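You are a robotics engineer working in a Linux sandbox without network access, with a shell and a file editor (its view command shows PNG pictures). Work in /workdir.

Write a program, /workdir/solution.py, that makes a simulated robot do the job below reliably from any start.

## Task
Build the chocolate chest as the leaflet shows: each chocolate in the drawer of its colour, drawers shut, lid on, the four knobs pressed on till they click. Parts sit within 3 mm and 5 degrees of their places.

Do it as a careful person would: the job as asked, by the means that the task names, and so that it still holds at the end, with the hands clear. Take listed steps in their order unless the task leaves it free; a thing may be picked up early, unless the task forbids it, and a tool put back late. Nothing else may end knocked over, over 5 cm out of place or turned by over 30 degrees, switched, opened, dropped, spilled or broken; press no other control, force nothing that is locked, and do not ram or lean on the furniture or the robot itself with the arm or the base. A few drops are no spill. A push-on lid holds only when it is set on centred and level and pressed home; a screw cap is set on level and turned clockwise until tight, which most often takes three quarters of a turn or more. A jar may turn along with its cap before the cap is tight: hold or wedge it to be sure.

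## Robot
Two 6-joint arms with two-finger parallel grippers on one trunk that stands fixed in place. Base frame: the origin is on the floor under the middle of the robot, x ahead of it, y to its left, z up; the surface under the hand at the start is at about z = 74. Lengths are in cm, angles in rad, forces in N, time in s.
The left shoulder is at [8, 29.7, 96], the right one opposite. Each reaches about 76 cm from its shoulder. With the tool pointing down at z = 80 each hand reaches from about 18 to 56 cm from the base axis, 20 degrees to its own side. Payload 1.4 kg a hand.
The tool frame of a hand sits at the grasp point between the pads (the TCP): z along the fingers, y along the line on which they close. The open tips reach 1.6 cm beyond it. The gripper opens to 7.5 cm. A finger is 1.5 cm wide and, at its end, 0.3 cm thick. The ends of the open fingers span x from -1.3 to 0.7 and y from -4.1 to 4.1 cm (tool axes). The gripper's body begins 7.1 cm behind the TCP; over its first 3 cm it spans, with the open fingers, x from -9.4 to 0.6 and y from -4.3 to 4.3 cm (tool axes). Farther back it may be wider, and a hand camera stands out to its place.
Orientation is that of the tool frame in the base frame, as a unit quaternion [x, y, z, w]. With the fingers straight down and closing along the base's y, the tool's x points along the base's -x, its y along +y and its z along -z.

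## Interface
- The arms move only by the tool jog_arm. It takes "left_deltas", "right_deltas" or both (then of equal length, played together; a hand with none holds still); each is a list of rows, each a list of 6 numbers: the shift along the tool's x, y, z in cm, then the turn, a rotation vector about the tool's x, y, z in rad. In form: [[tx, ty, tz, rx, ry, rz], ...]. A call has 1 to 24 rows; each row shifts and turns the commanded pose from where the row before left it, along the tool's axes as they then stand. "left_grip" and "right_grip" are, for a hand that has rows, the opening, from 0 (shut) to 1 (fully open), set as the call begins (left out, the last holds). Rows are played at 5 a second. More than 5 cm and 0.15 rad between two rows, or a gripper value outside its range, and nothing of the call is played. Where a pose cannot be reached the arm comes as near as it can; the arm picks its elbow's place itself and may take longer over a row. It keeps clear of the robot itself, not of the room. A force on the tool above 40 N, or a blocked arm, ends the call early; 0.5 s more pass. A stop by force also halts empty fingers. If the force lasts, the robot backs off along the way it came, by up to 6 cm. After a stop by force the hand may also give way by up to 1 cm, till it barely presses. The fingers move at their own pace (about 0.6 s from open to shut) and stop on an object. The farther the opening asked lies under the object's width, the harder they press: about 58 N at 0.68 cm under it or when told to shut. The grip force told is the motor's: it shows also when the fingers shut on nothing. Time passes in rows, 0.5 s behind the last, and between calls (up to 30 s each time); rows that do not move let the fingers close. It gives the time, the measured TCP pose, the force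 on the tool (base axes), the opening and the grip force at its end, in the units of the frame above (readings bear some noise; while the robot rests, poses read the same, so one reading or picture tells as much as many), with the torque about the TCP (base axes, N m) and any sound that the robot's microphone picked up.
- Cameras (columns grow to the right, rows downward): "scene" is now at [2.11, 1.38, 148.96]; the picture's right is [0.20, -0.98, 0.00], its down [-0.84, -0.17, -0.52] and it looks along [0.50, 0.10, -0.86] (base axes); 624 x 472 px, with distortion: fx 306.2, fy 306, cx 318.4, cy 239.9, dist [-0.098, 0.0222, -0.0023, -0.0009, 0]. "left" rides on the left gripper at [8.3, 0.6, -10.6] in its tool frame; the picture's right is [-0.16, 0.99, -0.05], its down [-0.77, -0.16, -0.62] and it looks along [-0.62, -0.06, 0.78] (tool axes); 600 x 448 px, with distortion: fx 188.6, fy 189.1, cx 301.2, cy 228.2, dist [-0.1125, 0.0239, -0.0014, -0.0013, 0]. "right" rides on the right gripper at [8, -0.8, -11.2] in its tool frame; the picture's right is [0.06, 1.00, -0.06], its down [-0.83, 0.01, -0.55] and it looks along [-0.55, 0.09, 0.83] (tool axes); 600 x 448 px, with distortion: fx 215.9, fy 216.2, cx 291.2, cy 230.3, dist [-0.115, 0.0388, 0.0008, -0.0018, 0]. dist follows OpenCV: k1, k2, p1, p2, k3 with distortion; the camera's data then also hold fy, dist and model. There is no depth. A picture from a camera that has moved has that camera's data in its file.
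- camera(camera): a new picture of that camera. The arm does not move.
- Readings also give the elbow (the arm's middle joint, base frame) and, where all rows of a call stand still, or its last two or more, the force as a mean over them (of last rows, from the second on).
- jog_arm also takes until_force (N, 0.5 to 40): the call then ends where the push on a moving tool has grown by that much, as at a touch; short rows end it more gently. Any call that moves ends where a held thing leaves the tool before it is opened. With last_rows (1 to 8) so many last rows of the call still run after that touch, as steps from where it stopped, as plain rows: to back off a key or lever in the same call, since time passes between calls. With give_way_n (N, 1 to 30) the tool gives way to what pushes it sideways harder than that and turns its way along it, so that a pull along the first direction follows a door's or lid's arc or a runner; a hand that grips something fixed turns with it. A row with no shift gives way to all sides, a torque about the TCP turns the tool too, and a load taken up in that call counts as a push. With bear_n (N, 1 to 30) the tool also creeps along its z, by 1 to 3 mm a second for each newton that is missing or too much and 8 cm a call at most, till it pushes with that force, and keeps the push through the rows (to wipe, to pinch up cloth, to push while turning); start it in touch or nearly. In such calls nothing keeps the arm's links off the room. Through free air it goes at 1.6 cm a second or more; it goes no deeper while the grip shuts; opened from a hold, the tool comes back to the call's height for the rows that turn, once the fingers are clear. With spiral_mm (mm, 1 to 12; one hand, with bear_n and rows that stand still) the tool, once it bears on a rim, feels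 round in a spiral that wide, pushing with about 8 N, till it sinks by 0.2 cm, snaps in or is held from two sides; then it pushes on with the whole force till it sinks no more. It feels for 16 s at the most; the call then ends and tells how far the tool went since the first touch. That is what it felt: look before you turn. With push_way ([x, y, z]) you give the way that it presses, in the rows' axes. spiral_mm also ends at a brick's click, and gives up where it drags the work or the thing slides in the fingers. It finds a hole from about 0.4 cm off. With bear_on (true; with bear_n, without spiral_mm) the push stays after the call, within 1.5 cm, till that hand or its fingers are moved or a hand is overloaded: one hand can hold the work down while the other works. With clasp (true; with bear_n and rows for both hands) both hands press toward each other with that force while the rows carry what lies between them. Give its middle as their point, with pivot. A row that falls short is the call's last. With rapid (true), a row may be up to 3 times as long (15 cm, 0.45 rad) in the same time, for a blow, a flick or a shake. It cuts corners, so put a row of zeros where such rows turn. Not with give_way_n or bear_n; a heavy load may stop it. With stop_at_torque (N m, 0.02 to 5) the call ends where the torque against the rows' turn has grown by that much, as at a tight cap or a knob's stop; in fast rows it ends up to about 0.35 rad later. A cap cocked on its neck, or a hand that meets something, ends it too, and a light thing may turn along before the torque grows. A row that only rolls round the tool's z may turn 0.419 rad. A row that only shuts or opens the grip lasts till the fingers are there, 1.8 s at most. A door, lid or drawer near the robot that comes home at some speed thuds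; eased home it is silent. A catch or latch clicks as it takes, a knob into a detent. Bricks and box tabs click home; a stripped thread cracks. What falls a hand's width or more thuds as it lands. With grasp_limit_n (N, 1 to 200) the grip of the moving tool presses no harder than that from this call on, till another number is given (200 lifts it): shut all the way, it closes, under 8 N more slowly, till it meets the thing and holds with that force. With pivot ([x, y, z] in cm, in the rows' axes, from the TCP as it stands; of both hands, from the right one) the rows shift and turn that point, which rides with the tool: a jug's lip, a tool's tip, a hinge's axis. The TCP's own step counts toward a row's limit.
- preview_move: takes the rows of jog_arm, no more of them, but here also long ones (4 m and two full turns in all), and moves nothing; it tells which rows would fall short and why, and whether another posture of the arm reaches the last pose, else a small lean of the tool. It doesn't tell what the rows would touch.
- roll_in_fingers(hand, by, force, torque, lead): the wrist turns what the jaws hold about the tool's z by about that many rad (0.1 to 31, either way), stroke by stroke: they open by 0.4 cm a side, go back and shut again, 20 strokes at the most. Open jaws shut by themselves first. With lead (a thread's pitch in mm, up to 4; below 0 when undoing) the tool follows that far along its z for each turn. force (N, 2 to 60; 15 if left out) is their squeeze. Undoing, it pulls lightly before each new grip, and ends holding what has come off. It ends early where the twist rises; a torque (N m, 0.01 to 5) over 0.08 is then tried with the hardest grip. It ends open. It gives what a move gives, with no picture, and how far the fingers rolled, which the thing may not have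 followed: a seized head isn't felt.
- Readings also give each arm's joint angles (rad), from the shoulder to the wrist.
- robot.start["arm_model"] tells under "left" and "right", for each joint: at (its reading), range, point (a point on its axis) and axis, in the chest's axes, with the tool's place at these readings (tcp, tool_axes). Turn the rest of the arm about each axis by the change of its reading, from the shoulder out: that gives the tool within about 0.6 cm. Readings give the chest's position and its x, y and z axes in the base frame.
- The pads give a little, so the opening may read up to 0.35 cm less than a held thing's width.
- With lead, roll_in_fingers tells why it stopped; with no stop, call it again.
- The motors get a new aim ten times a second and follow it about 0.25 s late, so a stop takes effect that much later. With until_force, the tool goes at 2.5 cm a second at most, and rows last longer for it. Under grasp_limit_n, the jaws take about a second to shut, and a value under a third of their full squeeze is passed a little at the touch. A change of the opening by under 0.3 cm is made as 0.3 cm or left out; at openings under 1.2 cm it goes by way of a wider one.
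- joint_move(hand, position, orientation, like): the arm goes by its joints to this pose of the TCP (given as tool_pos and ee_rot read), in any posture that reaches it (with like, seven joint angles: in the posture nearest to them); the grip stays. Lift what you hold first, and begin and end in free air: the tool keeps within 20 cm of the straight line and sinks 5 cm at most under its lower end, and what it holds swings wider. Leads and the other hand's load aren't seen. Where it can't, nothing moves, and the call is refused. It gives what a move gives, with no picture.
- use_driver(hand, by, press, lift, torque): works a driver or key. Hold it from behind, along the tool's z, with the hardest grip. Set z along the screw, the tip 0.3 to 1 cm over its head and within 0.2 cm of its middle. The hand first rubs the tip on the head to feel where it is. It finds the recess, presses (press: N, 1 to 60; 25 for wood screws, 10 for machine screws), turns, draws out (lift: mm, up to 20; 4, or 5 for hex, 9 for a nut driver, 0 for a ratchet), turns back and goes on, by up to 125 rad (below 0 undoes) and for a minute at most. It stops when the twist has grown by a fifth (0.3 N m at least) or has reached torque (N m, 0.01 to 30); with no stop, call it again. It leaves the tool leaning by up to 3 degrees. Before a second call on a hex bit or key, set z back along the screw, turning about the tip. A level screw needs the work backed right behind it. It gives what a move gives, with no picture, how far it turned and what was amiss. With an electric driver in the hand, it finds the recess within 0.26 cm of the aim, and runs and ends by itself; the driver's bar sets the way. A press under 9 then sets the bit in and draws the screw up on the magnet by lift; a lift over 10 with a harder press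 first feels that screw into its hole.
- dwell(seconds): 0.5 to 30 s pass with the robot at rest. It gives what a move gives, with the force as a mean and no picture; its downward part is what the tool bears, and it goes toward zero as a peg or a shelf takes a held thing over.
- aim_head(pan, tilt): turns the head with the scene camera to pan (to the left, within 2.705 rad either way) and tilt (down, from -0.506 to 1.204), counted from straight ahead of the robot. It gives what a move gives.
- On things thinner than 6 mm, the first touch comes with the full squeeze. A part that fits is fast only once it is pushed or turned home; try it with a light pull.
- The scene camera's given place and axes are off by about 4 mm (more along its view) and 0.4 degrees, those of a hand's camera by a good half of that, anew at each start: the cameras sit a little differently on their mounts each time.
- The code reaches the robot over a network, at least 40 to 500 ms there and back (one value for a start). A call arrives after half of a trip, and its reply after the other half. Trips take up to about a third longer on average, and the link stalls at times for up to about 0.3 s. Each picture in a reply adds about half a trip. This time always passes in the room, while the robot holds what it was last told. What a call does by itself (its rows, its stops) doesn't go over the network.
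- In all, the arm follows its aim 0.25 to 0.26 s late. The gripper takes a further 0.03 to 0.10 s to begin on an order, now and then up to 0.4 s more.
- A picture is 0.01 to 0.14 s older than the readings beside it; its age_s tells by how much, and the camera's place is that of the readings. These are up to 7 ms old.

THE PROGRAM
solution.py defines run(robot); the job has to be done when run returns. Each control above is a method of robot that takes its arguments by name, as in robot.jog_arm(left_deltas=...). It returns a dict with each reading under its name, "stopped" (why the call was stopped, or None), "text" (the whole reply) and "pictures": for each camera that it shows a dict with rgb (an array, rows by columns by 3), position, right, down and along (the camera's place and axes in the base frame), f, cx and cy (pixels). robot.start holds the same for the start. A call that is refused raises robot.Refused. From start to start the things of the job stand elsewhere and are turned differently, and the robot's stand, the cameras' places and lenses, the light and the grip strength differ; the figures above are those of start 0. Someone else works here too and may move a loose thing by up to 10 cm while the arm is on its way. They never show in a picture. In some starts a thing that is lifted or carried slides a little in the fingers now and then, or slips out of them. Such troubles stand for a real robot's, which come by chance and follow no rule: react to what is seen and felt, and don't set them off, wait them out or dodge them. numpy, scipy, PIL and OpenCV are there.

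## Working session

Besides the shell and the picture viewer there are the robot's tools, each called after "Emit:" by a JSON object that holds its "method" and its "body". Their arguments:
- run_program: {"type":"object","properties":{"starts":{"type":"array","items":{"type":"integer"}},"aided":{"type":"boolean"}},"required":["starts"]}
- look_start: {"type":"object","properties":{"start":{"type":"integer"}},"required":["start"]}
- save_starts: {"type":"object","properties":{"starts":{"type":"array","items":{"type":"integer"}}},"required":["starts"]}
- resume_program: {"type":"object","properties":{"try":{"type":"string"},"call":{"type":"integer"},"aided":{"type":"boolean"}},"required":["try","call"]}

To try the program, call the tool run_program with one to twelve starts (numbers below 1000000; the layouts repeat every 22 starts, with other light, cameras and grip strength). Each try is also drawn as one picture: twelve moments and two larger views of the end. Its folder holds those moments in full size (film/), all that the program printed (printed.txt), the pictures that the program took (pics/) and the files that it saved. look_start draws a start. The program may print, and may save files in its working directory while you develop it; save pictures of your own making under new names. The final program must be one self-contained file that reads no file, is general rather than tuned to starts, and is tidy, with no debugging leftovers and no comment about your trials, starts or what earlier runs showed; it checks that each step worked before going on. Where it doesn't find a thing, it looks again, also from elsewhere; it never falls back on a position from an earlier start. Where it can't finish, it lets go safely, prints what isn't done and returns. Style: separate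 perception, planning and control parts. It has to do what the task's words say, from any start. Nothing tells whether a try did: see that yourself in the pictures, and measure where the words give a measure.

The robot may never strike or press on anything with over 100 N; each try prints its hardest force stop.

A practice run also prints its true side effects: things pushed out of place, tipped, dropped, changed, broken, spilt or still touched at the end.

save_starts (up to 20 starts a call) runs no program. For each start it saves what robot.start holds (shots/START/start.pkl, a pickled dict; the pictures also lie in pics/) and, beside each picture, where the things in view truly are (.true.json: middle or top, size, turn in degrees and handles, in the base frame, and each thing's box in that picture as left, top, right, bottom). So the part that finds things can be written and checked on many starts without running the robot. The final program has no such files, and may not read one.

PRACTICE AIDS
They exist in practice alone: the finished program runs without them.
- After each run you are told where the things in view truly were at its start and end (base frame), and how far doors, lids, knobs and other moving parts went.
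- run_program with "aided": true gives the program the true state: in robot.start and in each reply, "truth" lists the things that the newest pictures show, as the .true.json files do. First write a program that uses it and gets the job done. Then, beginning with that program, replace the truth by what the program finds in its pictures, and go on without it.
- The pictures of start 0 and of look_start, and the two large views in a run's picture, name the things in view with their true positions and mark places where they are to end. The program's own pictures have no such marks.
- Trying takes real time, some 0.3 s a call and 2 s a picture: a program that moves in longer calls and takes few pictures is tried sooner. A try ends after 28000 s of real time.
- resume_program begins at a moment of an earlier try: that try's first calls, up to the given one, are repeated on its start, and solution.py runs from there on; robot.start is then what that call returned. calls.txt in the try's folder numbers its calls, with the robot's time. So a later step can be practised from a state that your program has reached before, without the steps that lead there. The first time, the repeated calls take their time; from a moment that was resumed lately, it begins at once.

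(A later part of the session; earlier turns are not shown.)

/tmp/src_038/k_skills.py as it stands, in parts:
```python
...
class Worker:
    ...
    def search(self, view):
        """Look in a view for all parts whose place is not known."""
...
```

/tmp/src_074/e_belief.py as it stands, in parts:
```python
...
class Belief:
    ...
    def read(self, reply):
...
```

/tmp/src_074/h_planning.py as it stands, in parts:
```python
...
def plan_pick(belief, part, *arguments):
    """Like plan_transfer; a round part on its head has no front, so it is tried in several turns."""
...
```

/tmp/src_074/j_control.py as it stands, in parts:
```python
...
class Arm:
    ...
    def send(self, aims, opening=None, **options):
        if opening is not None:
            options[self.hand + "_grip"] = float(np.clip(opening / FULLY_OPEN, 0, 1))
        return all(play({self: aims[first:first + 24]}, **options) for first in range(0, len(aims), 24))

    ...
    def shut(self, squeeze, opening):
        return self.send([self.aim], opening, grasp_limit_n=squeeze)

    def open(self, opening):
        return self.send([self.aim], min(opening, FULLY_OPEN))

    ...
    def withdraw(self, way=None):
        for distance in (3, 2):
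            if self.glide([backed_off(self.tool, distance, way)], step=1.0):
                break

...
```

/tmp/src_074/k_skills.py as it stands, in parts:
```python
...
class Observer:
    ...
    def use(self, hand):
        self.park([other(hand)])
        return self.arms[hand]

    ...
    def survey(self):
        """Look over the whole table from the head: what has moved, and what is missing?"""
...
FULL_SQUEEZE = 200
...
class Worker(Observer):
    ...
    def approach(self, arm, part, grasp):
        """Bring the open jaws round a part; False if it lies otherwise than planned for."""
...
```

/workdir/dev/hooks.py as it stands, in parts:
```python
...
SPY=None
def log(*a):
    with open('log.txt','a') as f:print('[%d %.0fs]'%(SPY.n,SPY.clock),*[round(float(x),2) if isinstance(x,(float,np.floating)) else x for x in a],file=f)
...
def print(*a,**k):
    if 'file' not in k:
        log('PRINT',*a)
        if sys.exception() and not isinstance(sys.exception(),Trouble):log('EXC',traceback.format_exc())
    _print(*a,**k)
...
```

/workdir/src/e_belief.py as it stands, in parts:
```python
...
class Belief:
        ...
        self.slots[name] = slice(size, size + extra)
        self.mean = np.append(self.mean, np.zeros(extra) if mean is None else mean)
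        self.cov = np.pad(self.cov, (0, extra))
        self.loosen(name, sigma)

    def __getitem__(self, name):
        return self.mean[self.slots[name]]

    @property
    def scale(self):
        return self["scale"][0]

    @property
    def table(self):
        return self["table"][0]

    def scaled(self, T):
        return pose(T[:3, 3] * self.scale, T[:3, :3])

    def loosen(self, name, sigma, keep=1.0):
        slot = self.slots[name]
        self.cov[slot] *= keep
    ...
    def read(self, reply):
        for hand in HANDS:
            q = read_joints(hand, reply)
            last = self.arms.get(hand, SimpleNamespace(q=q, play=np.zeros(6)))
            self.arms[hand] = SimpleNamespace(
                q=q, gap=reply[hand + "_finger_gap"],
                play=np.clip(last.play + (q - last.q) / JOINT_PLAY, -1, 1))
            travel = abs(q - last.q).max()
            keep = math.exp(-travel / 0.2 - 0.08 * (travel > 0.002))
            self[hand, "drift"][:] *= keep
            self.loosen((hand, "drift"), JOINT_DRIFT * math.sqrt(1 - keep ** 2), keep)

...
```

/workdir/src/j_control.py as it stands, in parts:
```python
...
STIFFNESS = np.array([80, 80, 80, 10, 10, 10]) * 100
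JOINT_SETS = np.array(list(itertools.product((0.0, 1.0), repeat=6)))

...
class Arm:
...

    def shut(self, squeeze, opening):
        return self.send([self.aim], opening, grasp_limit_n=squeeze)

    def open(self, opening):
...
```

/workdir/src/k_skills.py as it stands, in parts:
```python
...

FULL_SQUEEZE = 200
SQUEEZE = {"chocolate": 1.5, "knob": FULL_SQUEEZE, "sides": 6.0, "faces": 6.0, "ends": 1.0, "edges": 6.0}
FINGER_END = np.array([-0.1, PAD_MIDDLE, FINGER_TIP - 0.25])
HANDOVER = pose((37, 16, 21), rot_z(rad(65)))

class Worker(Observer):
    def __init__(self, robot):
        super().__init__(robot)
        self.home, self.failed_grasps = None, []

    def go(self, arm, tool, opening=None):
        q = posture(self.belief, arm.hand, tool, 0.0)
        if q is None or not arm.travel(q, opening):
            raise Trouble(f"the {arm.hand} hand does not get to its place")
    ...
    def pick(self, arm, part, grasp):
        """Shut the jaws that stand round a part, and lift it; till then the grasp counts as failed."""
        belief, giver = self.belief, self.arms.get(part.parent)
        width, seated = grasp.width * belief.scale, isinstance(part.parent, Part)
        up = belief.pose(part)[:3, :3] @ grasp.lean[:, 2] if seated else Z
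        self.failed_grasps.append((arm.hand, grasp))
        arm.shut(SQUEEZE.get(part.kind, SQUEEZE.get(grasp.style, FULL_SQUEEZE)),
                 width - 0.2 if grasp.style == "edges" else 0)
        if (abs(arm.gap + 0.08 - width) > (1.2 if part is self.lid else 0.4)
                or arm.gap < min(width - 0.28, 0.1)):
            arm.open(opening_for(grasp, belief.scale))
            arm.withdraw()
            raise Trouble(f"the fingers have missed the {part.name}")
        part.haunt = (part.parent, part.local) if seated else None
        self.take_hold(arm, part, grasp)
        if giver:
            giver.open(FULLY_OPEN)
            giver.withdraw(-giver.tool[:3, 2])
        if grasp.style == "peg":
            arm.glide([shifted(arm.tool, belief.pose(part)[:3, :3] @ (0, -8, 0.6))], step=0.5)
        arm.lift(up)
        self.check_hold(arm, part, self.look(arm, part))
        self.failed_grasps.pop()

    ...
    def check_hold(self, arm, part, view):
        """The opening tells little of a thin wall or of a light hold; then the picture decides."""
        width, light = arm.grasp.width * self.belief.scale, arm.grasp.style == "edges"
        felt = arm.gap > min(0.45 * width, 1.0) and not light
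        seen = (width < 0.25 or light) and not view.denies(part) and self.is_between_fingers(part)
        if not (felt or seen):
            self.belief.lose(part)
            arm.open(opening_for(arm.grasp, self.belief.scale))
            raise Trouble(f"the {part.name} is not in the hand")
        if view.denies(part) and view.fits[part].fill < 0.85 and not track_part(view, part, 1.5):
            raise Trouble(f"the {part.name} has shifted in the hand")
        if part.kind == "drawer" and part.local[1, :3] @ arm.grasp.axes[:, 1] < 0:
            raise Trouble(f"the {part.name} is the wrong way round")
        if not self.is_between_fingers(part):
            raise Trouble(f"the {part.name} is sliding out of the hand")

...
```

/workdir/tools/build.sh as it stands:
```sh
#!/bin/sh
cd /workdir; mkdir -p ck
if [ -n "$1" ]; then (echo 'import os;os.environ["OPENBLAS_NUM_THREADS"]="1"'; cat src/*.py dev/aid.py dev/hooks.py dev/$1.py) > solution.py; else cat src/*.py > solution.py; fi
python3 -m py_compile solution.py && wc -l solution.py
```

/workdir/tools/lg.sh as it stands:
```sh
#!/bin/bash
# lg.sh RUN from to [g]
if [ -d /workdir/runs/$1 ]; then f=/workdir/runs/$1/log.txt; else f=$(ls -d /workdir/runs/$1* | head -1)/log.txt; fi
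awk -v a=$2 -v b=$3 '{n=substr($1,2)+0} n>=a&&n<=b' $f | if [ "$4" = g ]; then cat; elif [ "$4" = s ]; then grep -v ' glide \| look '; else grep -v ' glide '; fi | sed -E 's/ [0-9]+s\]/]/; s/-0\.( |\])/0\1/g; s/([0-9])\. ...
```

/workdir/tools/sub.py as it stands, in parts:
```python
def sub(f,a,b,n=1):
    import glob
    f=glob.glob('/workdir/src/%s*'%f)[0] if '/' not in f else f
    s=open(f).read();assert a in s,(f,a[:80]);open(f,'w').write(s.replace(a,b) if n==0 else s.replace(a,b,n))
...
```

```bash
cd /workdir && cat > dev/x19.py <<'E'
def experiment(job,name):
    job.survey()
    for part,hand,lim in ((job.chocolates['green'],'left',1.5),(job.chocolates['red'],'right',1.5),(job.chocolates['blue'],'left',19)):
        hand,grasp,_=plan_pick(job.belief,part,[hand],lambda h,g:0,[],[])
        arm=job.use(hand);job.approach(arm,part,grasp);w=grasp.width*job.belief.scale
        F=lambda:SPY.last[hand+'_grasp_force']
        out=[]
        for i in range(24):
            arm.shut(200,w+1.2);arm.shut(200,w+0.25);g0=arm.gap;arm.shut(lim,g0-0.31);out.append('%d>%d/%.1f'%(round(100*(g0-w)),round(100*(arm.gap-w)),F()))
        print(part.name,hand,grasp.pitch,*out)
        arm.shut(200,w+1.2)
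        arm.withdraw()
E
tools/build.sh x19
```

```text
3358 solution.py
```

Emit:
{"method": "resume_program", "body": {"try": "075_start1026", "call": 349, "aided": true}}

```text
start 1026: the program ran to its end; ended at 861 s after 266 calls; force stops 0; side effects: blue sweet broken; picture: runs/080_start1026/film.png
truly, at the start (base frame, cm): chest carcass middle [54.8, 22.9, 77.7], turned 16.0 degrees; gold divider middle [44.8, 54.7, 75.7], turned 12.0 degrees; white shelf insert middle [24.2, 45.3, 75.2], turned -124.0 degrees; gold bow lid middle [58.7, -18.1, 74.9], turned -5.0 degrees; green paper drawer middle [51.5, 46.0, 75.0], turned -70.0 degrees; green foil chocolate middle [46.8, -2.6, 74.5], turned -80.0 degrees; purple paper drawer middle [53.1, 34.2, 75.0], turned -59.0 degrees; purple foil chocolate middle [40.1, -8.3, 74.5], turned -45.0 degrees; red paper drawer middle [37.6, 43.4, 75.0], turned -49.0 degrees; red foil chocolate middle [59.2, 12.5, 74.5], turned -108.0 degrees; blue paper drawer middle [37.3, 28.0, 75.0], turned -107.0 degrees; blue foil chocolate middle [36.9, 7.9, 74.5], turned 144.0 degrees; gold drawer knob middle [41.0, 17.3, 74.3], turned -147.0 degrees; gold drawer knob middle [42.7, 10.3, 74.3], turned 68.0 degrees; gold drawer knob middle [62.6, -1.5, 74.3], turned 152.0 degrees; gold drawer knob middle [64.2, 4.0, 74.3], turned -159.0 degrees
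truly, at the end (base frame, cm): chest carcass middle [41.1, -5.6, 77.7], turned -129.0 degrees; gold divider middle [41.2, -5.7, 75.9], turned -129.0 degrees; white shelf insert middle [24.2, 45.3, 75.2], turned -124.0 degrees; gold bow lid middle [58.7, -18.1, 74.9], turned -5.0 degrees; green paper drawer middle [42.9, -3.1, 75.8], turned -129.0 degrees; green foil chocolate middle [30.0, 15.8, 74.5], turned -51.0 degrees; purple paper drawer middle [39.0, -7.9, 75.8], turned -129.0 degrees; purple foil chocolate middle [39.2, -8.2, 75.6], turned -32.0 degrees; red paper drawer middle [37.6, 43.4, 75.0], turned -49.0 degrees; red foil chocolate middle [59.2, 12.3, 74.5], turned -108.0 degrees; blue paper drawer middle [37.3, 28.0, 75.0], turned -107.0 degrees; blue foil chocolate middle [25.9, 23.7, 74.5], turned 175.0 degrees; gold drawer knob middle [41.0, 17.3, 74.3], turned -147.0 degrees; gold drawer knob middle [42.7, 10.3, 74.3], turned 68.0 degrees; gold drawer knob middle [62.6, -1.5, 74.3], turned 152.0 degrees
green chocolate left 0 21>-8/6.1 22>-3/2.7 27>0/1.5 20>-8/6.8 22>-7/6.1 23>-7/5.7 23>-7/5.7 23>-7/6.0 23>-2/2.8 28>-5/4.2 25>-1/2.0 29>-4/3.8 26>-1/2.1 29>-4/4.3 26>-6/4.1 24>-1/2.2 29>1/1.5 21>-8/6.5 22>-7/6.3 23>-2/3.0 28>0/1.7 20>-8/7.0 22>-7/5.5 23>-2/2.9
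red chocolate right 48 30>-5/3.0 25>-8/4.3 22>-9/5.3 21>-10/5.5 20>-10/5.6 30>-5/3.2 25>-8/3.5 22>-9/4.5 21>-10/5.7 30>1/1.3 21>-10/5.0 20>-5/2.4 25>-8/3.9 22>-4/2.4 26>-1/1.3 29>-5/3.2 25>-8/4.6 22>-10/4.9 20>-10/6.0 30>-5/2.9 25>-2/2.0 28>-6/3.7 24>-9/4.6 21>-10/5.3
blue chocolate left 0 28>-1/0.9 29>0/0.7 20>-10/0.0 30>0/0.0 30>0/0.0 30>0/0.0 30>0/0.1 30>0/0.0 30>0/0.0 30>0/0.1 30>0/0.0 30>0/0.1 30>0/0.2 30>0/0.0 30>0/0.1 30>0/0.1 30>0/0.0 30>0/0.0 30>0/0.1 30>0/0.1 30>0/0.1 30>0/0.0 30>0/0.1 30>0/0.0
cpu 3 calls 615
```

```bash
cd /workdir && cat tools/sub.py; grep -n '"edges"\|"ends"\|"faces"\|"sides"\|"wall"\|"peg"' src/h_planning.py | cut -c1-170; grep -n "def opening_for" -A3 src/h_planning.py; cat dev/x12.py; grep -l "edges" runs/0[4-7]*/log.txt | tail -5
```

```text
def sub(f,a,b,n=1):
    import glob
    f=glob.glob('/workdir/src/%s*'%f)[0] if '/' not in f else f
    s=open(f).read();assert a in s,(f,a[:80]);open(f,'w').write(s.replace(a,b) if n==0 else s.replace(a,b,n))
def between(f,a,b,new):
    import glob
    f=glob.glob('/workdir/src/%s*'%f)[0] if '/' not in f else f
    s=open(f).read();i=s.index(a);j=s.index(b,i+1) if b else len(s);open(f,'w').write(s[:i]+new+s[j:])
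120:_, PEG_GRASP = pinches("peg", [(0, -4.45, 1.45)], X, 0.4, 2.4, (42,), press=0.35 * Y)
128:        return [*pinches("wall", sides, X, 0.32, 2.5, slopes, 0.3),
129:                *pinches("wall", [(x, 3.66, 7.9) for x in (-3, 0, 3)], Y, 0.32, 2.5, slopes),
130:                *pinches("wall", [(x, 0, 8.95) for x in (-6.31, 6.31)], X, 0.32, 2.0, slopes, 2.3),
131:                *pinches("wall", [(x, 3.66, 8.95) for x in (-2, 2)], Y, 0.32, 2.0, slopes, 2.0)]
133:        return [*pinches("faces", [(0, y, 2.7) for y in (-2.3, -1.2, 0, 1.2, 2.3)], X, 0.28, 2.0,
136:        return [*pinches("sides", [(0, y, 1.7) for y in (-2.8, 0, 2.5)], X, 5.33, 2.0, slopes + (36,)),
137:                *pinches("wall", [(x, 0, 2.3) for x in (-2.56, 2.56)], X, 0.2, 2.0, slopes, 0.7),
138:                *pinches("wall", [(0, 3.28, 2.3)], Y, 0.2, 2.0, slopes, 0.7),
139:                *pinches("wall", [(0, -3.22, 3.0)], Y, 0.32, 1.6, slopes, 2.0)]
142:                *pinches("wall", [(x, 0, 2.4) for x in (-5.97, 5.97)], X, 0.2, 2.0, slopes, 1.0),
143:                *pinches("ends", [(0, 0, 2.4)], Y, 6.42, 2.0, slopes, 1.5)]
158:        return [*pinches("wall", sides, X, 0.32, 2.5, around, 0.5),
159:                *pinches("wall", [(x, 3.66, 8.2) for x in (-2, 2)], Y, 0.32, 2.5, around, 0.5)]
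161:        return [*pinches("sides", [(0, y, 1.65) for y in (-2.0, 2.0)], X, 5.33, 2.0, around, 0.5),
162:                *pinches("sides", [(x, 2.0, 1.65) for x in (-2.45, 2.45)], Z, 3.29, 2.5, around, 1.0)]
165:                *pinches("ends", [(x, 0, 1.0) for x in (-5.9, 0, 5.9)], Y, 6.42, 2.0, around, 1.5)]
168:                for grasp in pinches("edges", [(side * 0.95, y, 1.72) for y in (-2, 0, 2)], Z, 3.44,
177:        *pinches("ends", [Z * length / 2], Z, length, 2.2, around, 2.0 + short, short=short))]
197:def opening_for(grasp, scale, spare=None):
198-    return min(grasp.width * scale + (spare or grasp.spare), FULLY_OPEN)
199-
200-
KINDS=('divider',)
_gtc=Fitter.go_to_chest;DROPPED=set()
def go_to_chest(s,arm,tool,opening=None):
    p=arm.holding()
    if p and p.kind in KINDS and p not in DROPPED:
        DROPPED.add(p);rng=np.random.default_rng(int(SPY.clock*100));sweep=Arm.sweep
        def sw(a,postures,opening=None,step=3.2):
            aims=[]
            for q in postures:aims+=a.steps(aims[-1] if aims else a.aim,q,step)
            n=max(1,int(rng.uniform(.1,.95)*len(aims)));a.send(aims[:n]);a.send((aims[n:]+aims[-1:])[:1],max(a.gap,0)+1.3)
            log('DROP',p.name,where(s.belief,p));s.belief.lose(p);raise Trouble('dropped '+p.name)
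        Arm.sweep=sw
        try:s.go(arm,tool,opening)
        finally:Arm.sweep=sweep
    return _gtc(s,arm,tool,opening)
Fitter.go_to_chest=go_to_chest
def experiment(job,name):
    if name is None:
        job.persist(job.prepare);log(job.belief.scale,job.belief.table);checkpoint(job,'-1')
    try:
        for n,step in [(0,job.steps[0])]:
            try:job.persist(job.fit,step)
            except Trouble:
                if not step.part.is_round:raise
                print('SKIP',step.part.name);job.clear_hands();step.part.tumbled=False
            checkpoint(job,str(n))
        print('DONE')
    except Trouble as t:print(t)
    job.clear_hands()
TRIES=6
_print=(lambda f:lambda *a,**k:f(*a,**k) if 'file' in k or str(a[0]).startswith(('cpu','Trace')) else None)(_print)
runs/056_start59/log.txt
runs/056_start60/log.txt
runs/056_start63/log.txt
runs/056_start65/log.txt
runs/058_start61/log.txt
```

```bash
cd /workdir && sed -n 108,200p src/h_planning.py
```

```text
    A lean tips the pads out of true as they close, for more reach; the part then follows them.
    The pads stay `short` of the point. Before they close they move on by `press`, into touch.
    """
    for point, side, pitch, lean in itertools.product(points, (1, -1), pitches, leans):
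        heading = math.atan2(-side * closing[0], side * closing[1])
        axes = tool_axes(heading, rad(pitch), side * closing[2] * QUARTER)
        yield SimpleNamespace(style=style, point=point - axes[:, 2] * short, width=width, spare=spare,
                              axes=axes, heading=heading, pitch=pitch, press=press,
                              lean=rot_exp(np.cross(Z, closing) * rad(lean)),
                              cost=cost + 0.25 * abs(lean) + 0.03 * lean ** 2)


_, PEG_GRASP = pinches("peg", [(0, -4.45, 1.45)], X, 0.4, 2.4, (42,), press=0.35 * Y)


@lru_cache(maxsize=None)
def upright_grasps(kind):
    slopes = (-25, 0, 15, 30, 42, 53)
    if kind == "carcass":
        sides = [(x, y, 7.9) for x in (-6.31, 6.31) for y in (-1.2, 1.0)]
        return [*pinches("wall", sides, X, 0.32, 2.5, slopes, 0.3),
                *pinches("wall", [(x, 3.66, 7.9) for x in (-3, 0, 3)], Y, 0.32, 2.5, slopes),
                *pinches("wall", [(x, 0, 8.95) for x in (-6.31, 6.31)], X, 0.32, 2.0, slopes, 2.3),
                *pinches("wall", [(x, 3.66, 8.95) for x in (-2, 2)], Y, 0.32, 2.0, slopes, 2.0)]
    if kind == "divider":
        return [*pinches("faces", [(0, y, 2.7) for y in (-2.3, -1.2, 0, 1.2, 2.3)], X, 0.28, 2.0,
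                         (20, 30, 42), leans=(0, -4, 4, -8, 8, -11, 11, -14, 14))]
    if kind == "drawer":
        return [*pinches("sides", [(0, y, 1.7) for y in (-2.8, 0, 2.5)], X, 5.33, 2.0, slopes + (36,)),
                *pinches("wall", [(x, 0, 2.3) for x in (-2.56, 2.56)], X, 0.2, 2.0, slopes, 0.7),
                *pinches("wall", [(0, 3.28, 2.3)], Y, 0.2, 2.0, slopes, 0.7),
                *pinches("wall", [(0, -3.22, 3.0)], Y, 0.32, 1.6, slopes, 2.0)]
    if kind == "shelf":
        return [*pinches("middle", [(0, y, 2.4) for y in (-1.2, 0, 1.2)], X, 0.72, 2.5, slopes),
                *pinches("wall", [(x, 0, 2.4) for x in (-5.97, 5.97)], X, 0.2, 2.0, slopes, 1.0),
                *pinches("ends", [(0, 0, 2.4)], Y, 6.42, 2.0, slopes, 1.5)]
    point, width, spare, slopes = {"lid": (2.15 * Z, 3.6, 3.4, (0, 15, 30, 42)),
                                   "chocolate": (1.6 * Z, 2.72, 1.8, (0, 10, 20, 30, 42)),
                                   "knob": (1.65 * Z, 1.7, 1.8, (-40, 0, 20, 35, 45))}[kind]
    return [grasp for closing in [rot_z(k * math.pi / 12) @ X for k in range(12)] for grasp in (
        *pinches("round", [point], closing, width, spare, slopes),
        *pinches("round", [point], closing, width, spare, (48, 52, 54.5), short=0.2))]


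@lru_cache(maxsize=None)
def turning_grasps(kind):
    """Grasps from all round, for parts that have fallen over."""
    around = [quarter + pitch for quarter in range(-180, 180, 90) for pitch in (0, 20, 40, 50, 70)]
    if kind == "carcass":
        sides = [(x, y, 8.0) for x in (-6.31, 6.31) for y in (-2.2, 0.5)]
        return [*pinches("wall", sides, X, 0.32, 2.5, around, 0.5),
                *pinches("wall", [(x, 3.66, 8.2) for x in (-2, 2)], Y, 0.32, 2.5, around, 0.5)]
    if kind == "drawer":
        return [*pinches("sides", [(0, y, 1.65) for y in (-2.0, 2.0)], X, 5.33, 2.0, around, 0.5),
                *pinches("sides", [(x, 2.0, 1.65) for x in (-2.45, 2.45)], Z, 3.29, 2.5, around, 1.0)]
    if kind == "shelf":
        return [*pinches("middle", [(0, y, 2.2) for y in (-2.0, 2.0)], X, 0.72, 2.5, around, 0.5),
                *pinches("ends", [(x, 0, 1.0) for x in (-5.9, 0, 5.9)], Y, 6.42, 2.0, around, 1.5)]
    if kind == "divider":
        return [grasp for side in (1, -1)
                for grasp in pinches("edges", [(side * 0.95, y, 1.72) for y in (-2, 0, 2)], Z, 3.44,
                                     1.6, around, 1.0, press=-0.55 * side * X)
                if grasp.axes[0, 2] * side < -0.6]
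    if kind == "lid":
        return []
    points, width, length = {"chocolate": ([Z], 2.72, 2.27),
                             "knob": ([1.25 * Z, 0.95 * Z], 1.7, 1.84)}[kind]
    return [grasp for short in (0.15, 0.5) for grasp in (
        *pinches("round", points, X, width, 2.2, around, 0.3 + short, short=short),
        *pinches("ends", [Z * length / 2], Z, length, 2.2, around, 2.0 + short, short=short))]


def lies_upright(belief, part):
    return tilt_of(belief.pose(part)) < 0.15


def lies_flat(belief, part):
    return part.kind == "divider" and abs(belief.pose(part)[2, 0]) > 0.95


def tool_in_part(grasp, scale):
    axes = grasp.lean @ grasp.axes
    return pose(grasp.point * scale - axes @ PAD_POINT, axes)


def settled(grasp):
    return SimpleNamespace(**{**vars(grasp), "lean": np.eye(3), "cost": 0.0})


def opening_for(grasp, scale, spare=None):
    return min(grasp.width * scale + (spare or grasp.spare), FULLY_OPEN)
```

```bash
cd /workdir && python3 - <<'E'
exec(open('tools/sub.py').read())
sub('e_','''                q=q, gap=reply[hand + "_finger_gap"],
''','''                q=q, gap=reply[hand + "_finger_gap"], squeeze=reply[hand + "_grasp_force"],
''')
sub('j_','''JOINT_SETS = np''','''FULL_SQUEEZE, LIGHT_SQUEEZE = 200, 1.5
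LEAST_JAW_STEP = 0.31
JOINT_SETS = np''')
sub('j_','''    @property
    def tool(self):''','''    @property
    def squeeze(self):
        return self.belief.arms[self.hand].squeeze

    @property
    def tool(self):''')
sub('j_','''    def shut(self, squeeze, opening):
        return self.send([self.aim], opening, grasp_limit_n=squeeze)
''','''    def shut(self, squeeze, opening=0):
        return self.send([self.aim], opening, grasp_limit_n=squeeze)

    def shut_lightly(self, width):
        """Take hold of a frail thing; False if the fingers meet nothing.

        Jaws that are told to shut press hard for a moment, whatever the limit. So they make one
        slow step that ends just under the thing's width, and a deeper one if that was too little.
        """
        for under in (0.05, 0.13, 0.21, 0.29, 0.37):
            for spare in (1.15, LEAST_JAW_STEP - under):
                self.shut(FULL_SQUEEZE, width + spare)
            self.shut(LIGHT_SQUEEZE, self.gap - LEAST_JAW_STEP)
            if self.squeeze > LIGHT_SQUEEZE:
                return True
        return False
''')
sub('k_','''FULL_SQUEEZE = 200
SQUEEZE = {"chocolate": 1.5, "knob": FULL_SQUEEZE, "sides": 6.0, "faces": 6.0, "ends": 1.0, "edges": 6.0}
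''','''SQUEEZE = {"sides": 6.0, "faces": 6.0}
''')
sub('k_','''class Worker(Observer):''','''def is_frail(part, grasp):
    """Chocolate keeps a dent, and card buckles between its edges."""
    return part.kind == "chocolate" or grasp.style in ("ends", "edges") and part.kind != "knob"


class Worker(Observer):''')
sub('k_','''        arm.shut(SQUEEZE.get(part.kind, SQUEEZE.get(grasp.style, FULL_SQUEEZE)),
                 width - 0.2 if grasp.style == "edges" else 0)
        if (abs(arm.gap + 0.08 - width) > (1.2 if part is self.lid else 0.4)
                or arm.gap < min(width - 0.28, 0.1)):
''','''        if is_frail(part, grasp):
            caught = arm.shut_lightly(width)
        else:
            arm.shut(SQUEEZE.get(grasp.style, FULL_SQUEEZE))
            caught = arm.gap >= min(width - 0.28, 0.1)
        if not caught or abs(arm.gap + 0.08 - width) > (1.2 if part is self.lid else 0.4):
''')
sub('k_','''        """The opening tells little of a thin wall or of a light hold; then the picture decides."""
        width, light = arm.grasp.width * self.belief.scale, arm.grasp.style == "edges"
        felt = arm.gap > min(0.45 * width, 1.0) and not light
''','''        """The jaws tell little of a thin wall or of a light hold; then the picture decides."""
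        width, light = arm.grasp.width * self.belief.scale, is_frail(part, arm.grasp)
        felt = arm.gap > min(0.45 * width, 1.0) and (arm.squeeze > 0.5 or not light)
''')
E
grep -n "SQUEEZE\|\.shut(" src/*.py dev/hooks.py | cut -c1-120 | wc -l; tools/lg.sh 075_start1027 95 135 s | cut -c1-150;  tools/lg.sh 075_start1027 760 850 s | cut -c1-150 | grep -v "True"; tools/lg.sh 075_start1025 700 790 s | cut -c1-150 | grep -v "True"
```

```text
6
[95] PICK divider left faces [0 2.3 2.7] 42 8 at [66.4 35.7 0.7] 164 up [0 0 1]
[106] PRINT Setback: the fingers have missed the divider.
[110] SURVEY missing [] wall [-0.26 -0.97 0 68.78] off []
[110] PICK divider left faces [0 1.2 2.7] 42 8 at [66.5 35.7 0.7] 164 up [0 0 1]
[120] PRINT Setback: the fingers have missed the divider.
[124] SURVEY missing [] wall [-0.26 -0.97 0 68.78] off []
[124] PICK divider left faces [0 0 2.7] 42 8 at [66.6 35.8 0.7] 165 up [0 0 1]
[134] RELAX left [-3 -33 83 -42 4 4]
[766] STEER lid [0.4 0.85] False [-1.3 0.6 3.2] [-1.3 0.7 3.4] F [-1 -1 2]
[782] STEER lid [0.4 0.85] False [-1.6 0.7 2.3] [-1.2 1.6 4.2] F [1 -1 1]
[797] STEER lid [0.4 0.85] False [-1.6 2.1 4.6] [-1.7 1.8 3.6] F [0 0 0]
[812] STEER lid [0.4 0.85] False [-1.3 1.4 3.3] [-1.2 1.4 2.6] F [2 0 2]
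[813] PRINT Setback: the lid does not go in.
[813] SETDOWN lid [38 -22] 0 [0 0 1]
[829] SURVEY missing [] wall [-0.26 -0.97 0 68.78] off []
[829] PICK lid right round [0 0 2.15] 15 0 at [37.6 -22.7 0] 0 up [0 0 1]
[836] gap 3.24 of 3.4 58.9
[702] STEER lid [0.4 0.85] False [-3.1 1.9 4.8] [-3.2 1.6 2.5] F [-1 -1 3]
[715] STEER lid [0.4 0.85] False [-1.7 0.6 3] [-1.7 0.6 2.8] F [0 0 2]
[733] STEER lid [0.4 0.85] False [-1.3 0.9 3.2] [-1.4 0.7 3.3] F [-1 -1 3]
[741] STEER lid [0.4 0.85] False [-1.4 1.1 3.2] [-1.5 0.9 3.1] F [-1 0 1]
[759] STEER lid [0.4 0.85] False [-0.6 1.1 3] [-0.5 1.3 3.4] F [0 -1 3]
[760] PRINT Setback: the lid does not go in.
[760] SETDOWN lid [32 -18] 0 [0 0 1]
[773] SURVEY missing [] wall [0.14 -0.99 0 70.64] off []
[773] PICK lid right round [0 0 2.15] 15 0 at [31.5 -18.6 0] 0 up [0 0 1]
[780] gap 3.2 of 3.35 55.0
```

```bash
cd /workdir && tools/lg.sh 075_start1027 756 813 s | cut -c1-150 | grep "STEER\|TEXT"; tools/lg.sh 075_start1027 776 783 g | cut -c1-190;  tools/lg.sh 075_start1027 837 880 s | grep "STEER\|INS" | cut -c1-150; grep -n '"lid"' -A9 src/c_models.py | head -40
```

```text
[762] STEER lid [0.4 1.8] True [-0.2 0.3 0.4] [-0.4 0 1.1] F [-1 -1 0]
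[766] STEER lid [0.4 0.85] False [-1.3 0.6 3.2] [-1.3 0.7 3.4] F [-1 -1 2]
[778] STEER lid [0.4 1.8] True [-0.1 -0.5 -0.4] [0.1 -0.3 -1] F [0 0 0]
[782] STEER lid [0.4 0.85] False [-1.6 0.7 2.3] [-1.2 1.6 4.2] F [1 -1 1]
[793] STEER lid [0.4 1.8] True [0.1 0.3 0.3] [0 0.1 -0.2] F [1 0 0]
[797] STEER lid [0.4 0.85] False [-1.6 2.1 4.6] [-1.7 1.8 3.6] F [0 0 0]
[808] STEER lid [0.4 1.8] True [0.1 -0.4 0.3] [0.4 0 -0.2] F [1 0 -1]
[812] STEER lid [0.4 0.85] False [-1.3 1.4 3.3] [-1.2 1.4 2.6] F [2 0 2]
[776] glide r nudge left [1 -0.7 0.5 -0.4 0.1 0.1] aim-q [0 16 -3 -2 0 -2] way [0 1 0 0 0 0] dq [3 7 -18 12 -8 -2] q2 -0.50
[777] glide r nudge left [0.6 -0.5 0.7 -0.5 0 0] aim-q [-1 -1 0 8 -1 -3] way [0 0 0 1 0 0] dq [3 8 -19 15 -9 -3] q2 -0.50
[778] look r [0.3 0 0.1 -0.1 0 0] 6 | lid 1 0.96 0.92 0.95 [0 0 0 0 0 0] | carcass 1 0.77 0.74 0.40 [0 0 0 0 0 0]
[778] STEER lid [0.4 1.8] True [-0.1 -0.5 -0.4] [0.1 -0.3 -1] F [0 0 0]
[779] glide r True left [-2.5 1 -2.9 -0.5 -0.3 0] aim-q [-1 23 1 -6 2 -2] way [0 1 0 -1 0 0] dq [3 2 8 -1 -7 -3] q2 -0.50
[780] look r [0 0.3 0 -0.1 0 0] 5 | lid 1 0.96 0.93 0.95 [0 0 0 0 0 0] | carcass 1 0.77 0.74 0.40 [0 0 0 0 0 0]
[781] glide r True left [-2.5 0.5 -2.7 -0.5 -0.3 0] aim-q [0 24 -1 15 2 -3] way [0 1 0 1 0 0] dq [3 1 9 -3 -5 -4] q2 -0.49
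[782] look r [-0.2 0 0 0 0 -0.1] 5 | lid 1 0.97 0.93 0.95 [-0.3 0.2 0.1 0.5 1 0.1] | carcass 1 0.77 0.77 0.40 [0 0 0 0 0 0]
[782] STEER lid [0.4 0.85] False [-1.6 0.7 2.3] [-1.2 1.6 4.2] F [1 -1 1]
[783] glide r True left [0.1 -0.6 -0.7 -0.2 0.4 0.4] aim-q [-1 -20 -6 1 3 -6] way [0 -1 -1 1 0 -1] dq [3 -2 7 -10 -6 4] q2 -0.52
[862] STEER lid [0.4 1.8] True [-0.5 -0.2 0.5] [-0.5 -0.3 -0.9] F [0 -1 -1]
[866] STEER lid [0.4 0.85] False [-2.5 1.5 3.9] [-2.6 1.2 2] F [0 0 3]
65:    return Shape({"carcass": carcass_solids, "shelf": shelf_solids, "lid": lid_solids,
66-                  "stand": stand_solids}[kind]())
67-
68-
69:MAIN_COLOUR = {"carcass": "pink", "lid": "pink", "shelf": "white"}
70-BACK_WALL = 3.83
71-STAND_FLOOR = 0.65
72-MAT = 0.09
73-PEG = pose((0, -3.385, 1.69), rot_x(math.pi / 2))
74-CUP = pose((0, 0.06, 0.3))
75-CUP_DEPTH = 0.71
76-SEATS = {"divider": pose((0, 0.18, 0.79)), "shelf": pose((0, 0.18, 4.24)),
77:         "lid": pose((0, 0.22, 8.2))}
78-BAYS = [pose((x, 0.08, z)) for z in (0.79, 4.5) for x in (-3.13, 3.13)]
79-
80-# The ways in which a part can lie on the table other than upright.
81-UPRIGHT = np.eye(3)
82-TIPPED = {"carcass": [rot_x(rad(-95.5)), rot_x(rad(98.5)), rot_y(rad(97)), rot_y(rad(-97))],
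83-          "drawer": [rot_x(-QUARTER), rot_y(QUARTER), rot_y(-QUARTER), rot_y(math.pi)],
84-          "shelf": [rot_x(QUARTER), rot_y(QUARTER), rot_x(math.pi)],
85-          "divider": [rot_y(QUARTER)],
86-          "chocolate": [rot_x(QUARTER), rot_x(math.pi)],
--
88:          "lid": [], "stand": []}
89-
90-# The robot. A finger is given by cuts across it: z, its span in x, and its thickness at both edges.
91-
92-PAD_MIDDLE = -0.05
93-FINGER_TIP = 1.6
94-FINGER_CUTS = ((FINGER_TIP, -0.62, 0.5, 0.2, 0.26), (-1.2, -2.6, 0.55, 0.45, 0.82),
95-               (-4.8, -5.6, 0.6, 1.6, 2.33), (-7.1, -9.2, 0.6, 2.4, 2.5))
96-
97-
```

```bash
cd /workdir && tools/lg.sh 075_start1027 100 106 g | cut -c1-150; tools/lg.sh 075_start1027 130 146 g | cut -c1-150
```

```text
[100] look l [2.6 -0.8 -0.1 0.2 0.1 0.5] 2 | stand 1 0.81 0.90 1.00 [-0.7 -0.8 0 0 0 0.2]
[102] look l [0 0.1 -0.9 0.1 -0.1 0] 2 | stand 1 0.84 0.90 1.00 [-0.1 -0.2 0 0 0 0.1]
[103] glide l True left [0 -0.2 0.3 0.3 0.1 0] aim-q [4 27 -21 12 0 -2] way [1 1 0 -1 0 -1] dq [-4 7 -17 14 3 5] q2 -0.93
[106] glide l True left [-2.1 1.5 -1.8 -0.4 0.3 0.4] aim-q [-6 -21 12 -7 -1 8] way [-1 -1 0 1 0 1] dq [1 2 12 -19 4 4] q2 -0.95
[106] PRINT Setback: the fingers have missed the divider.
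[130] look l [0.1 -0.1 -0.1 0 0 0] 1 | stand 1 0.85 0.88 1.00 [0 0 0 0 0 0]
[131] glide l True left [2.2 1.6 0.4 -0.2 0.4 0.3] aim-q [5 26 -8 7 1 -1] way [1 1 0 -1 0 -1] dq [-3 -1 -4 -4 5 2] q2 -1.02
[132] glide l nudge left [3.6 2.6 1.8 -0.7 0 0.8] aim-q [-5 -17 35 -17 15 1] way [-1 0 0 1 1 0] dq [6 -23 36 -29 -6 0] q2 -1.06
[133] glide l nudge left [3.6 1.6 3.5 -0.7 -0.3 0.6] aim-q [-3 -6 43 -22 12 0] way [0 1 -1 1 1 0] dq [4 -35 54 -32 -11 -2] q2 -1.08
[134] glide l nudge left [4.9 1.5 5.3 -0.8 -0.3 0.8] aim-q [-3 -33 83 -42 4 4] way [0 1 -1 1 0 0] dq [1 -56 88 -48 -11 -1] q2 -1.11
[134] RELAX left [-3 -33 83 -42 4 4]
[137] glide l True left [4.2 2.6 0.1 -0.5 -0.4 0.3] aim-q [3 -18 -13 2 2 2] way [0 -1 1 -1 0 1] dq [4 3 -16 2 -13 -10] q2 -1.01
[138] gap 0.29 of 0.26 7.1
[139] glide l True left [-5.6 -2 -6.7 0.4 -0.2 -0.4] aim-q [1 5 -25 11 15 0] way [0 -1 0 1 1 0] dq [0 19 -7 -4 -3 -3] q2 -0.97
[140] look l [0.2 -0.5 -0.4 0.1 0 0.1] 1 | divider unseen
[145] look l [0.8 -0.8 -0.6 0.2 0.1 0] 6 | carcass 1 0.58 0.90 0.94 [0.1 0.1 0 0 0 0] | divider unseen
[146] look l [0.1 -0.1 0 0 0 0] 6 | divider unseen | carcass 1 0.75 0.89 0.94 [0 0.1 0 0 0 0]
```

```bash
cd /workdir && grep -n "def lid_solids" -A9 src/c_models.py; grep -n "def carcass_solids" -A14 src/c_models.py; cat > /tmp/ls.py <<'E'
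import glob,re,sys
kind=sys.argv[1];first={'knob':0.85,'drawer':0.5,'chocolate':3.4,'lid':1.8,'shelf':5.55,'divider':4.1}[kind]
for f in sorted(glob.glob('runs/%s/log.txt'%sys.argv[2])):
    out=[];k=0;g=''
    for l in open(f):
        m=re.search(r'PICK (\w+ )?%s (\w+) \w+ \[[^\]]*\] (-?\d+)'%kind,l)
        if m:k=0;g='|'+m.group(2)[0]+m.group(3)
        m=re.search(r'STEER (\w+ )?%s \[([^\]]*)\] (True|False) \[([^\]]*)\]'%kind,l)
        if m:
            y,z=map(float,m.group(2).split());e=list(map(float,m.group(4).split()))
            if abs(z-first)<0.01:out+=[g]*bool(g)+['%.1f'%(e[0]+0.4*(0,1,-1,2,-2)[k%5])];k+=1;n=0;g=''
            n+=1
            if m.group(3)=='False':out[-1]+='x%d'%n
    if out:print(f.split('/')[1].replace('_start',' '),*out,end=' ;; ')
E
python3 /tmp/ls.py lid '0[4567]*'
```

```text
39:def lid_solids():
40-    return [box("pink", (-6.86, 6.86), (-4.0, 4.0), (0, 1.1)),
41-            box("gold", (-6.87, 6.87), (-0.7, 0.7), (0, 1.11)),
42-            box("gold", (-0.7, 0.7), (-4.01, 4.01), (0, 1.11)),
43-            turned("gold", [(2.2, 1.1), (2.2, 2.2), (1.5, 3.1)], traced=False)]
44-
45-
46-def stand_solids():
47-    return [box("wood", (-2.0, 2.0), (-4.5, 4.5), (MAT, STAND_FLOOR)),
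48-            box("wood", (-0.5, -0.2), (-3.8, 3.8), (STAND_FLOOR, 1.8), traced=False),
5:def carcass_solids():
6-    side, wall, front, back, floor, rail, ledge, top = 6.15, 6.47, -3.38, 3.5, 0.79, 1.45, 4.24, 9.04
7-    solids = [box("white", (-7.49, 7.49), (-4.62, 4.62), (0, floor)),
8-              box("pink", (-wall, wall), (back, 3.82), (floor, top)),
9-              box("white", (-0.39, 0.39), (front, -3.14), (floor, rail))]
10-    for s in (-1, 1):
11-        solids += [box("pink", (s * side, s * wall), (front, back), (floor, top)),
12-                   box("white", (s * 5.9, s * side), (front, back), (floor, ledge), traced=False),
13-                   box("pink", (s * 5.93, s * side), (front, -3.13), (ledge, 8.6), traced=False),
14-                   box("white", (s * 0.18, s * 0.39), (-3.14, back), (floor, rail)),
15-                   box("white", (s * 0.18, s * 0.39), (2.7, back), (rail, ledge))]
16-        solids += [box("white", (s * wall, s * (wall + 0.015)), (y, y + 1.25), (floor, top - 0.01))
17-                   for y in -2.79 + 2.367 * np.arange(3)]
18-    return solids + [box("white", (x, x + 1.25), (3.82, 3.835), (floor, top - 0.01))
19-                     for x in -5.56 + 2.467 * np.arange(5)]
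040 1 |r42 0.2 ;; 040 4 |l30 -0.2x2 0.7x3 -0.7 ;; 041 16 |l30 0.2 ;; 043 15 |r15 0.2x2 0.1 ;; 046 44 |r15 -0.3x2 0.0 ;; 046 46 |l15 0.1x2 0.0 ;; 046 47 |r15 -0.5x2 0.0x2 -0.5x2 0.9 ;; 046 49 |l15 0.1 ;; 046 50 |r15 0.3x2 0.4x2 -0.5x2 0.7 ;; 046 52 |r0 0.2 ;; 051 52 |r0 0.0x2 0.1 ;; 052 29 |r15 -0.4x2 0.1x2 -0.2 ;; 052 45 |r42 -0.5x2 -0.1 ;; 052 47 |r15 -0.4x2 0.3 ;; 052 51 |r15 -0.3x3 -0.1 ;; 052 54 |r30 -0.2 ;; 055 56 |r0 0.1x2 0.9 ;; 055 57 |l48 0.2 ;; 055 58 |r0 0.3 ;; 058 1001 |r15 0.0x2 0.6 ;; 058 1003 |r15 -0.1x3 -1.1x1 0.8x2 1.0 ;; 058 1005 |r48 -0.4 ;; 058 1006 |l30 0.1 ;; 058 1009 |r0 -0.3 ;; 058 1010 |l48 0.2 ;; 058 61 |r15 0.0x2 0.3 ;; 067 1012 |r15 0.0 ;; 067 1014 |l48 0.5 ;; 067 1016 |l30 0.3x2 0.5x4 -0.6 ;; 067 1017 |l48 -0.4 ;; 067 1018 |r15 0.1x2 0.2x2 -0.4x2 0.6 ;; 067 62 |l42 -0.3 ;; 069 404 |r0 -0.2 ;; 069 417 |l48 0.4x2 0.1 ;; 071 1021 |r0 0.0x3 0.4 ;; 071 1033 |l48 0.2 ;; 071 1036 |r48 0.3x2 0.7x2 -0.8 ;; 074 1019 |r15 -0.8x2 0.1 ;; 074 1020 |r0 0.0 ;; 074 1022 |r30 0.2x2 -0.7x2 0.0 ;; 074 1023 |r15 0.0x2 0.4x2 -0.7x2 1.1x4 -0.3 ;; 074 1024 |r15 0.3 ;; 074 1035 |r30 0.4 ;; 075 1025 |r15 0.2x2 0.8x2 0.0x2 0.5x2 -0.7x2 |r15 -0.4 ;; 075 1026 |r0 -0.5x2 0.7x2 -0.7 ;; 075 1027 |r15 0.1x2 0.2x2 -0.5x2 0.9x2 -0.7x2 |r15 -0.5x2 0.0x2 -0.5 ;; 075 1028 |l30 -0.4 ;; 075 1029 |r15 -0.9x2 0.5 ;; 075 1030 |r0 0.4x2 0.3x2 -0.6x2 0.4 ;; 075 1031 |r15 -0.1x3 0.2 ;; 075 1032 |l48 0.1 ;; 
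```

```bash
cd /workdir && python3 /tmp/ls.py drawer '07[1-5]*' | sed 's/|l/|/g'; echo; tools/lg.sh 075_start1028 215 303 s | cut -c1-130 | grep -v "7.3 0.5"|head -30; tools/lg.sh 075_start1030 560 600 | cut -c1-180 | grep -v STEER | head -14
```

```text
071 1021 |36 -0.1 |42 0.2 |36 -0.2 |36 0.0 ;; 071 1033 |36 0.4 |42 -0.2 |36 0.4x3 0.3 |42 0.0 ;; 071 1035 |36 -1.1x2 -0.5x2 -0.4 |36 0.0 ;; 071 1036 |36 0.2 |30 -0.2x2 0.7 |36 0.1 |36 0.1 ;; 073 1035 |36 -0.5x2 0.0 ;; 074 1019 |36 -0.3 |36 0.3 |36 -0.7x2 0.3x2 -0.7x2 0.9x3 -0.6x2 |36 -0.2 |30 0.1 ;; 074 1020 |36 -0.3 |36 -0.1 |36 -0.4 |36 -0.2 ;; 074 1022 |30 0.1 |36 0.0x3 0.4x2 -0.6 |36 -0.2x2 0.1 |36 0.2 ;; 074 1023 |36 0.1 |36 -0.4 |36 -0.3 |36 -0.1 ;; 074 1024 |42 -0.2 |36 -0.1 |36 -0.1x2 0.5 |36 0.0 ;; 074 1035 |36 -0.3x2 0.0 |36 -0.1 |36 0.1 |36 0.1 ;; 075 1025 |36 0.3 |36 -0.2 |36 0.0x2 0.0 |36 -0.3 ;; 075 1026 |42 -0.3x2 0.0 |42 0.2 |36 0.2 |36 0.3 ;; 075 1027 |42 0.3 |36 0.4 |36 0.3 |36 0.1 ;; 075 1028 |36 -0.1 |42 -0.4x2 0.8x2 -0.5x2 0.4x3 -1.0x2 |42 0.3x2 0.4x2 -0.6x3 0.6x4 -0.9x2 |36 0.2 |36 0.0 |42 0.3 ;; 075 1029 |36 0.1 |42 -0.4x4 0.2x3 -0.3x4 0.9x2 -1.2x4 |42 -0.3 |36 -0.4 |36 0.0 ;; 075 1030 |42 -0.2 |42 -0.2 |36 -0.2 |36 0.1 |36 0.2x2 0.6 ;; 075 1031 |42 0.1x2 0.5 |36 0.1x2 0.1x2 -0.5 |42 -0.1 |36 -0.5 ;; 075 1032 |42 -0.1 |36 0.1 |36 0.3 |36 -0.2 ;; 
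[225] SHUT green drawer [-0.2 0.8 0 0.1 0 0]
[225] TRUE green drawer [0.1 0.1 0.9] 90
[226] CHECKPOINT 1
[230] SURVEY missing [] wall [-0.02 -1 0 55.8] off []
[230] PICK blue drawer left sides [0 -2.8 1.7] 42 0 at [46.9 24.6 0] -76 up [0 0 1]
[239] gap 5.22 of 5.27 7.2
[259] STEER blue drawer [-5.8 0.45] False [2.3 -6 -5.3] [2 -6.2 -4] F [-1 1 0]
[268] STEER blue drawer [-5.8 0.45] False [0.8 -5.1 -3] [-0.3 -5.9 -1.9] F [0 1 0]
[276] STEER blue drawer [-5.8 0.45] False [1.8 -4.7 -3.9] [1.7 -4.8 -3] F [-1 1 0]
[283] STEER blue drawer [-5.8 0.45] True [1.2 -2.3 1.1] [1.3 -2.2 -0.9] F [-2 2 3]
[285] STEER blue drawer [-4.5 0.3] False [1.8 -19.5 2] [3.2 -18.2 -2] F [-2 1 1]
[296] STEER blue drawer [-5.8 0.45] False [1.9 -7.3 -4.2] [0.9 -8.1 -2.8] F [-1 0 0]
[297] PRINT Setback: the blue drawer does not go in.
[297] SETDOWN blue drawer [50 24] 0 [0 0 1]
[301] STOP stopped in row 6 (left hand): the held thing left the tool; the commanded pose is now the measured one
[302] PRINT Setback: the blue drawer has slipped out.
[560] look l [0.2 0 -0.2 0 0 0.1] 5 | purple drawer 1 0.97 0.96 1.00 [0 0.1 -0.1 0 0 0] | carcass 1 0.80 0.77 0.42 [0 0 0 0 0 0]
[563] look l [-0.1 -0.2 -0.1 0 0 0] 5 | purple drawer 1 1.00 0.95 1.00 [0 0 0 0 0 0] | carcass 1 0.85 0.76 0.42 [0 0 0 0 0 0]
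[565] look l [0.1 0 -0.1 0 0 0] 5 | purple drawer 1 0.96 0.95 1.00 [0 0 0 0 0 0] | carcass 1 0.83 0.77 0.51 [0 0 0 0 0 0]
[567] look l [0.1 0 0 0 0 0] 4 | purple drawer 1 0.92 0.96 1.00 [0 0 0 0 0 0] | carcass 1 0.84 0.84 0.53 [0 0 0 0 0 0]
[569] look l [0.1 -0.1 -0.1 0 0 0] 4 | purple drawer 1 0.93 0.98 0.99 [0 0 0 0 0 0] | carcass 1 0.87 0.82 0.65 [0 0 0 0 0 0]
[572] look l [-0.2 0.2 0 0 0 0] 4 | purple drawer 1 0.95 0.97 1.00 [-1 0.1 1.5 0.4 -0.1 -0.5] | carcass 1 0.80 0.81 0.72 [0 0 0 0 0 0]
[572] INSERTED purple drawer [-1 -20.3 1.5 0.4 -0.1 -0.5]
[583] look l [0 0.1 -0.1 0 0 0] 4 | purple drawer 0 0.18 0.25 1.00 [0 0 0 0 0 0] | carcass 1 0.63 0.72 0.71 [0 0 0 0 0 0]
[583] LOOKAT [42 -2 81]
[585] look l [0 0.1 0.1 -0.1 0 0] 5 | purple drawer 0 0.25 0.32 1.00 [0 0 0 0 0 0] | carcass 1 0.65 0.77 0.75 [0 0 0 0 0 0]
[585] PRINT Setback: the purple drawer has not stayed in its seat.
[589] SURVEY missing ['purple drawer'] wall [0.05 -1 0 70.2] off []
[589] LOOKAT [42 -2 81]
[592] look r [0.6 0.1 -0.1 -0.1 -0.1 0] 7 | purple drawer 0 0.09 0.14 0.62 [0 0 0 0 0 0] | carcass 1 0.74 0.96 0.88 [-0.1 0.1 0 0 0 0]
```

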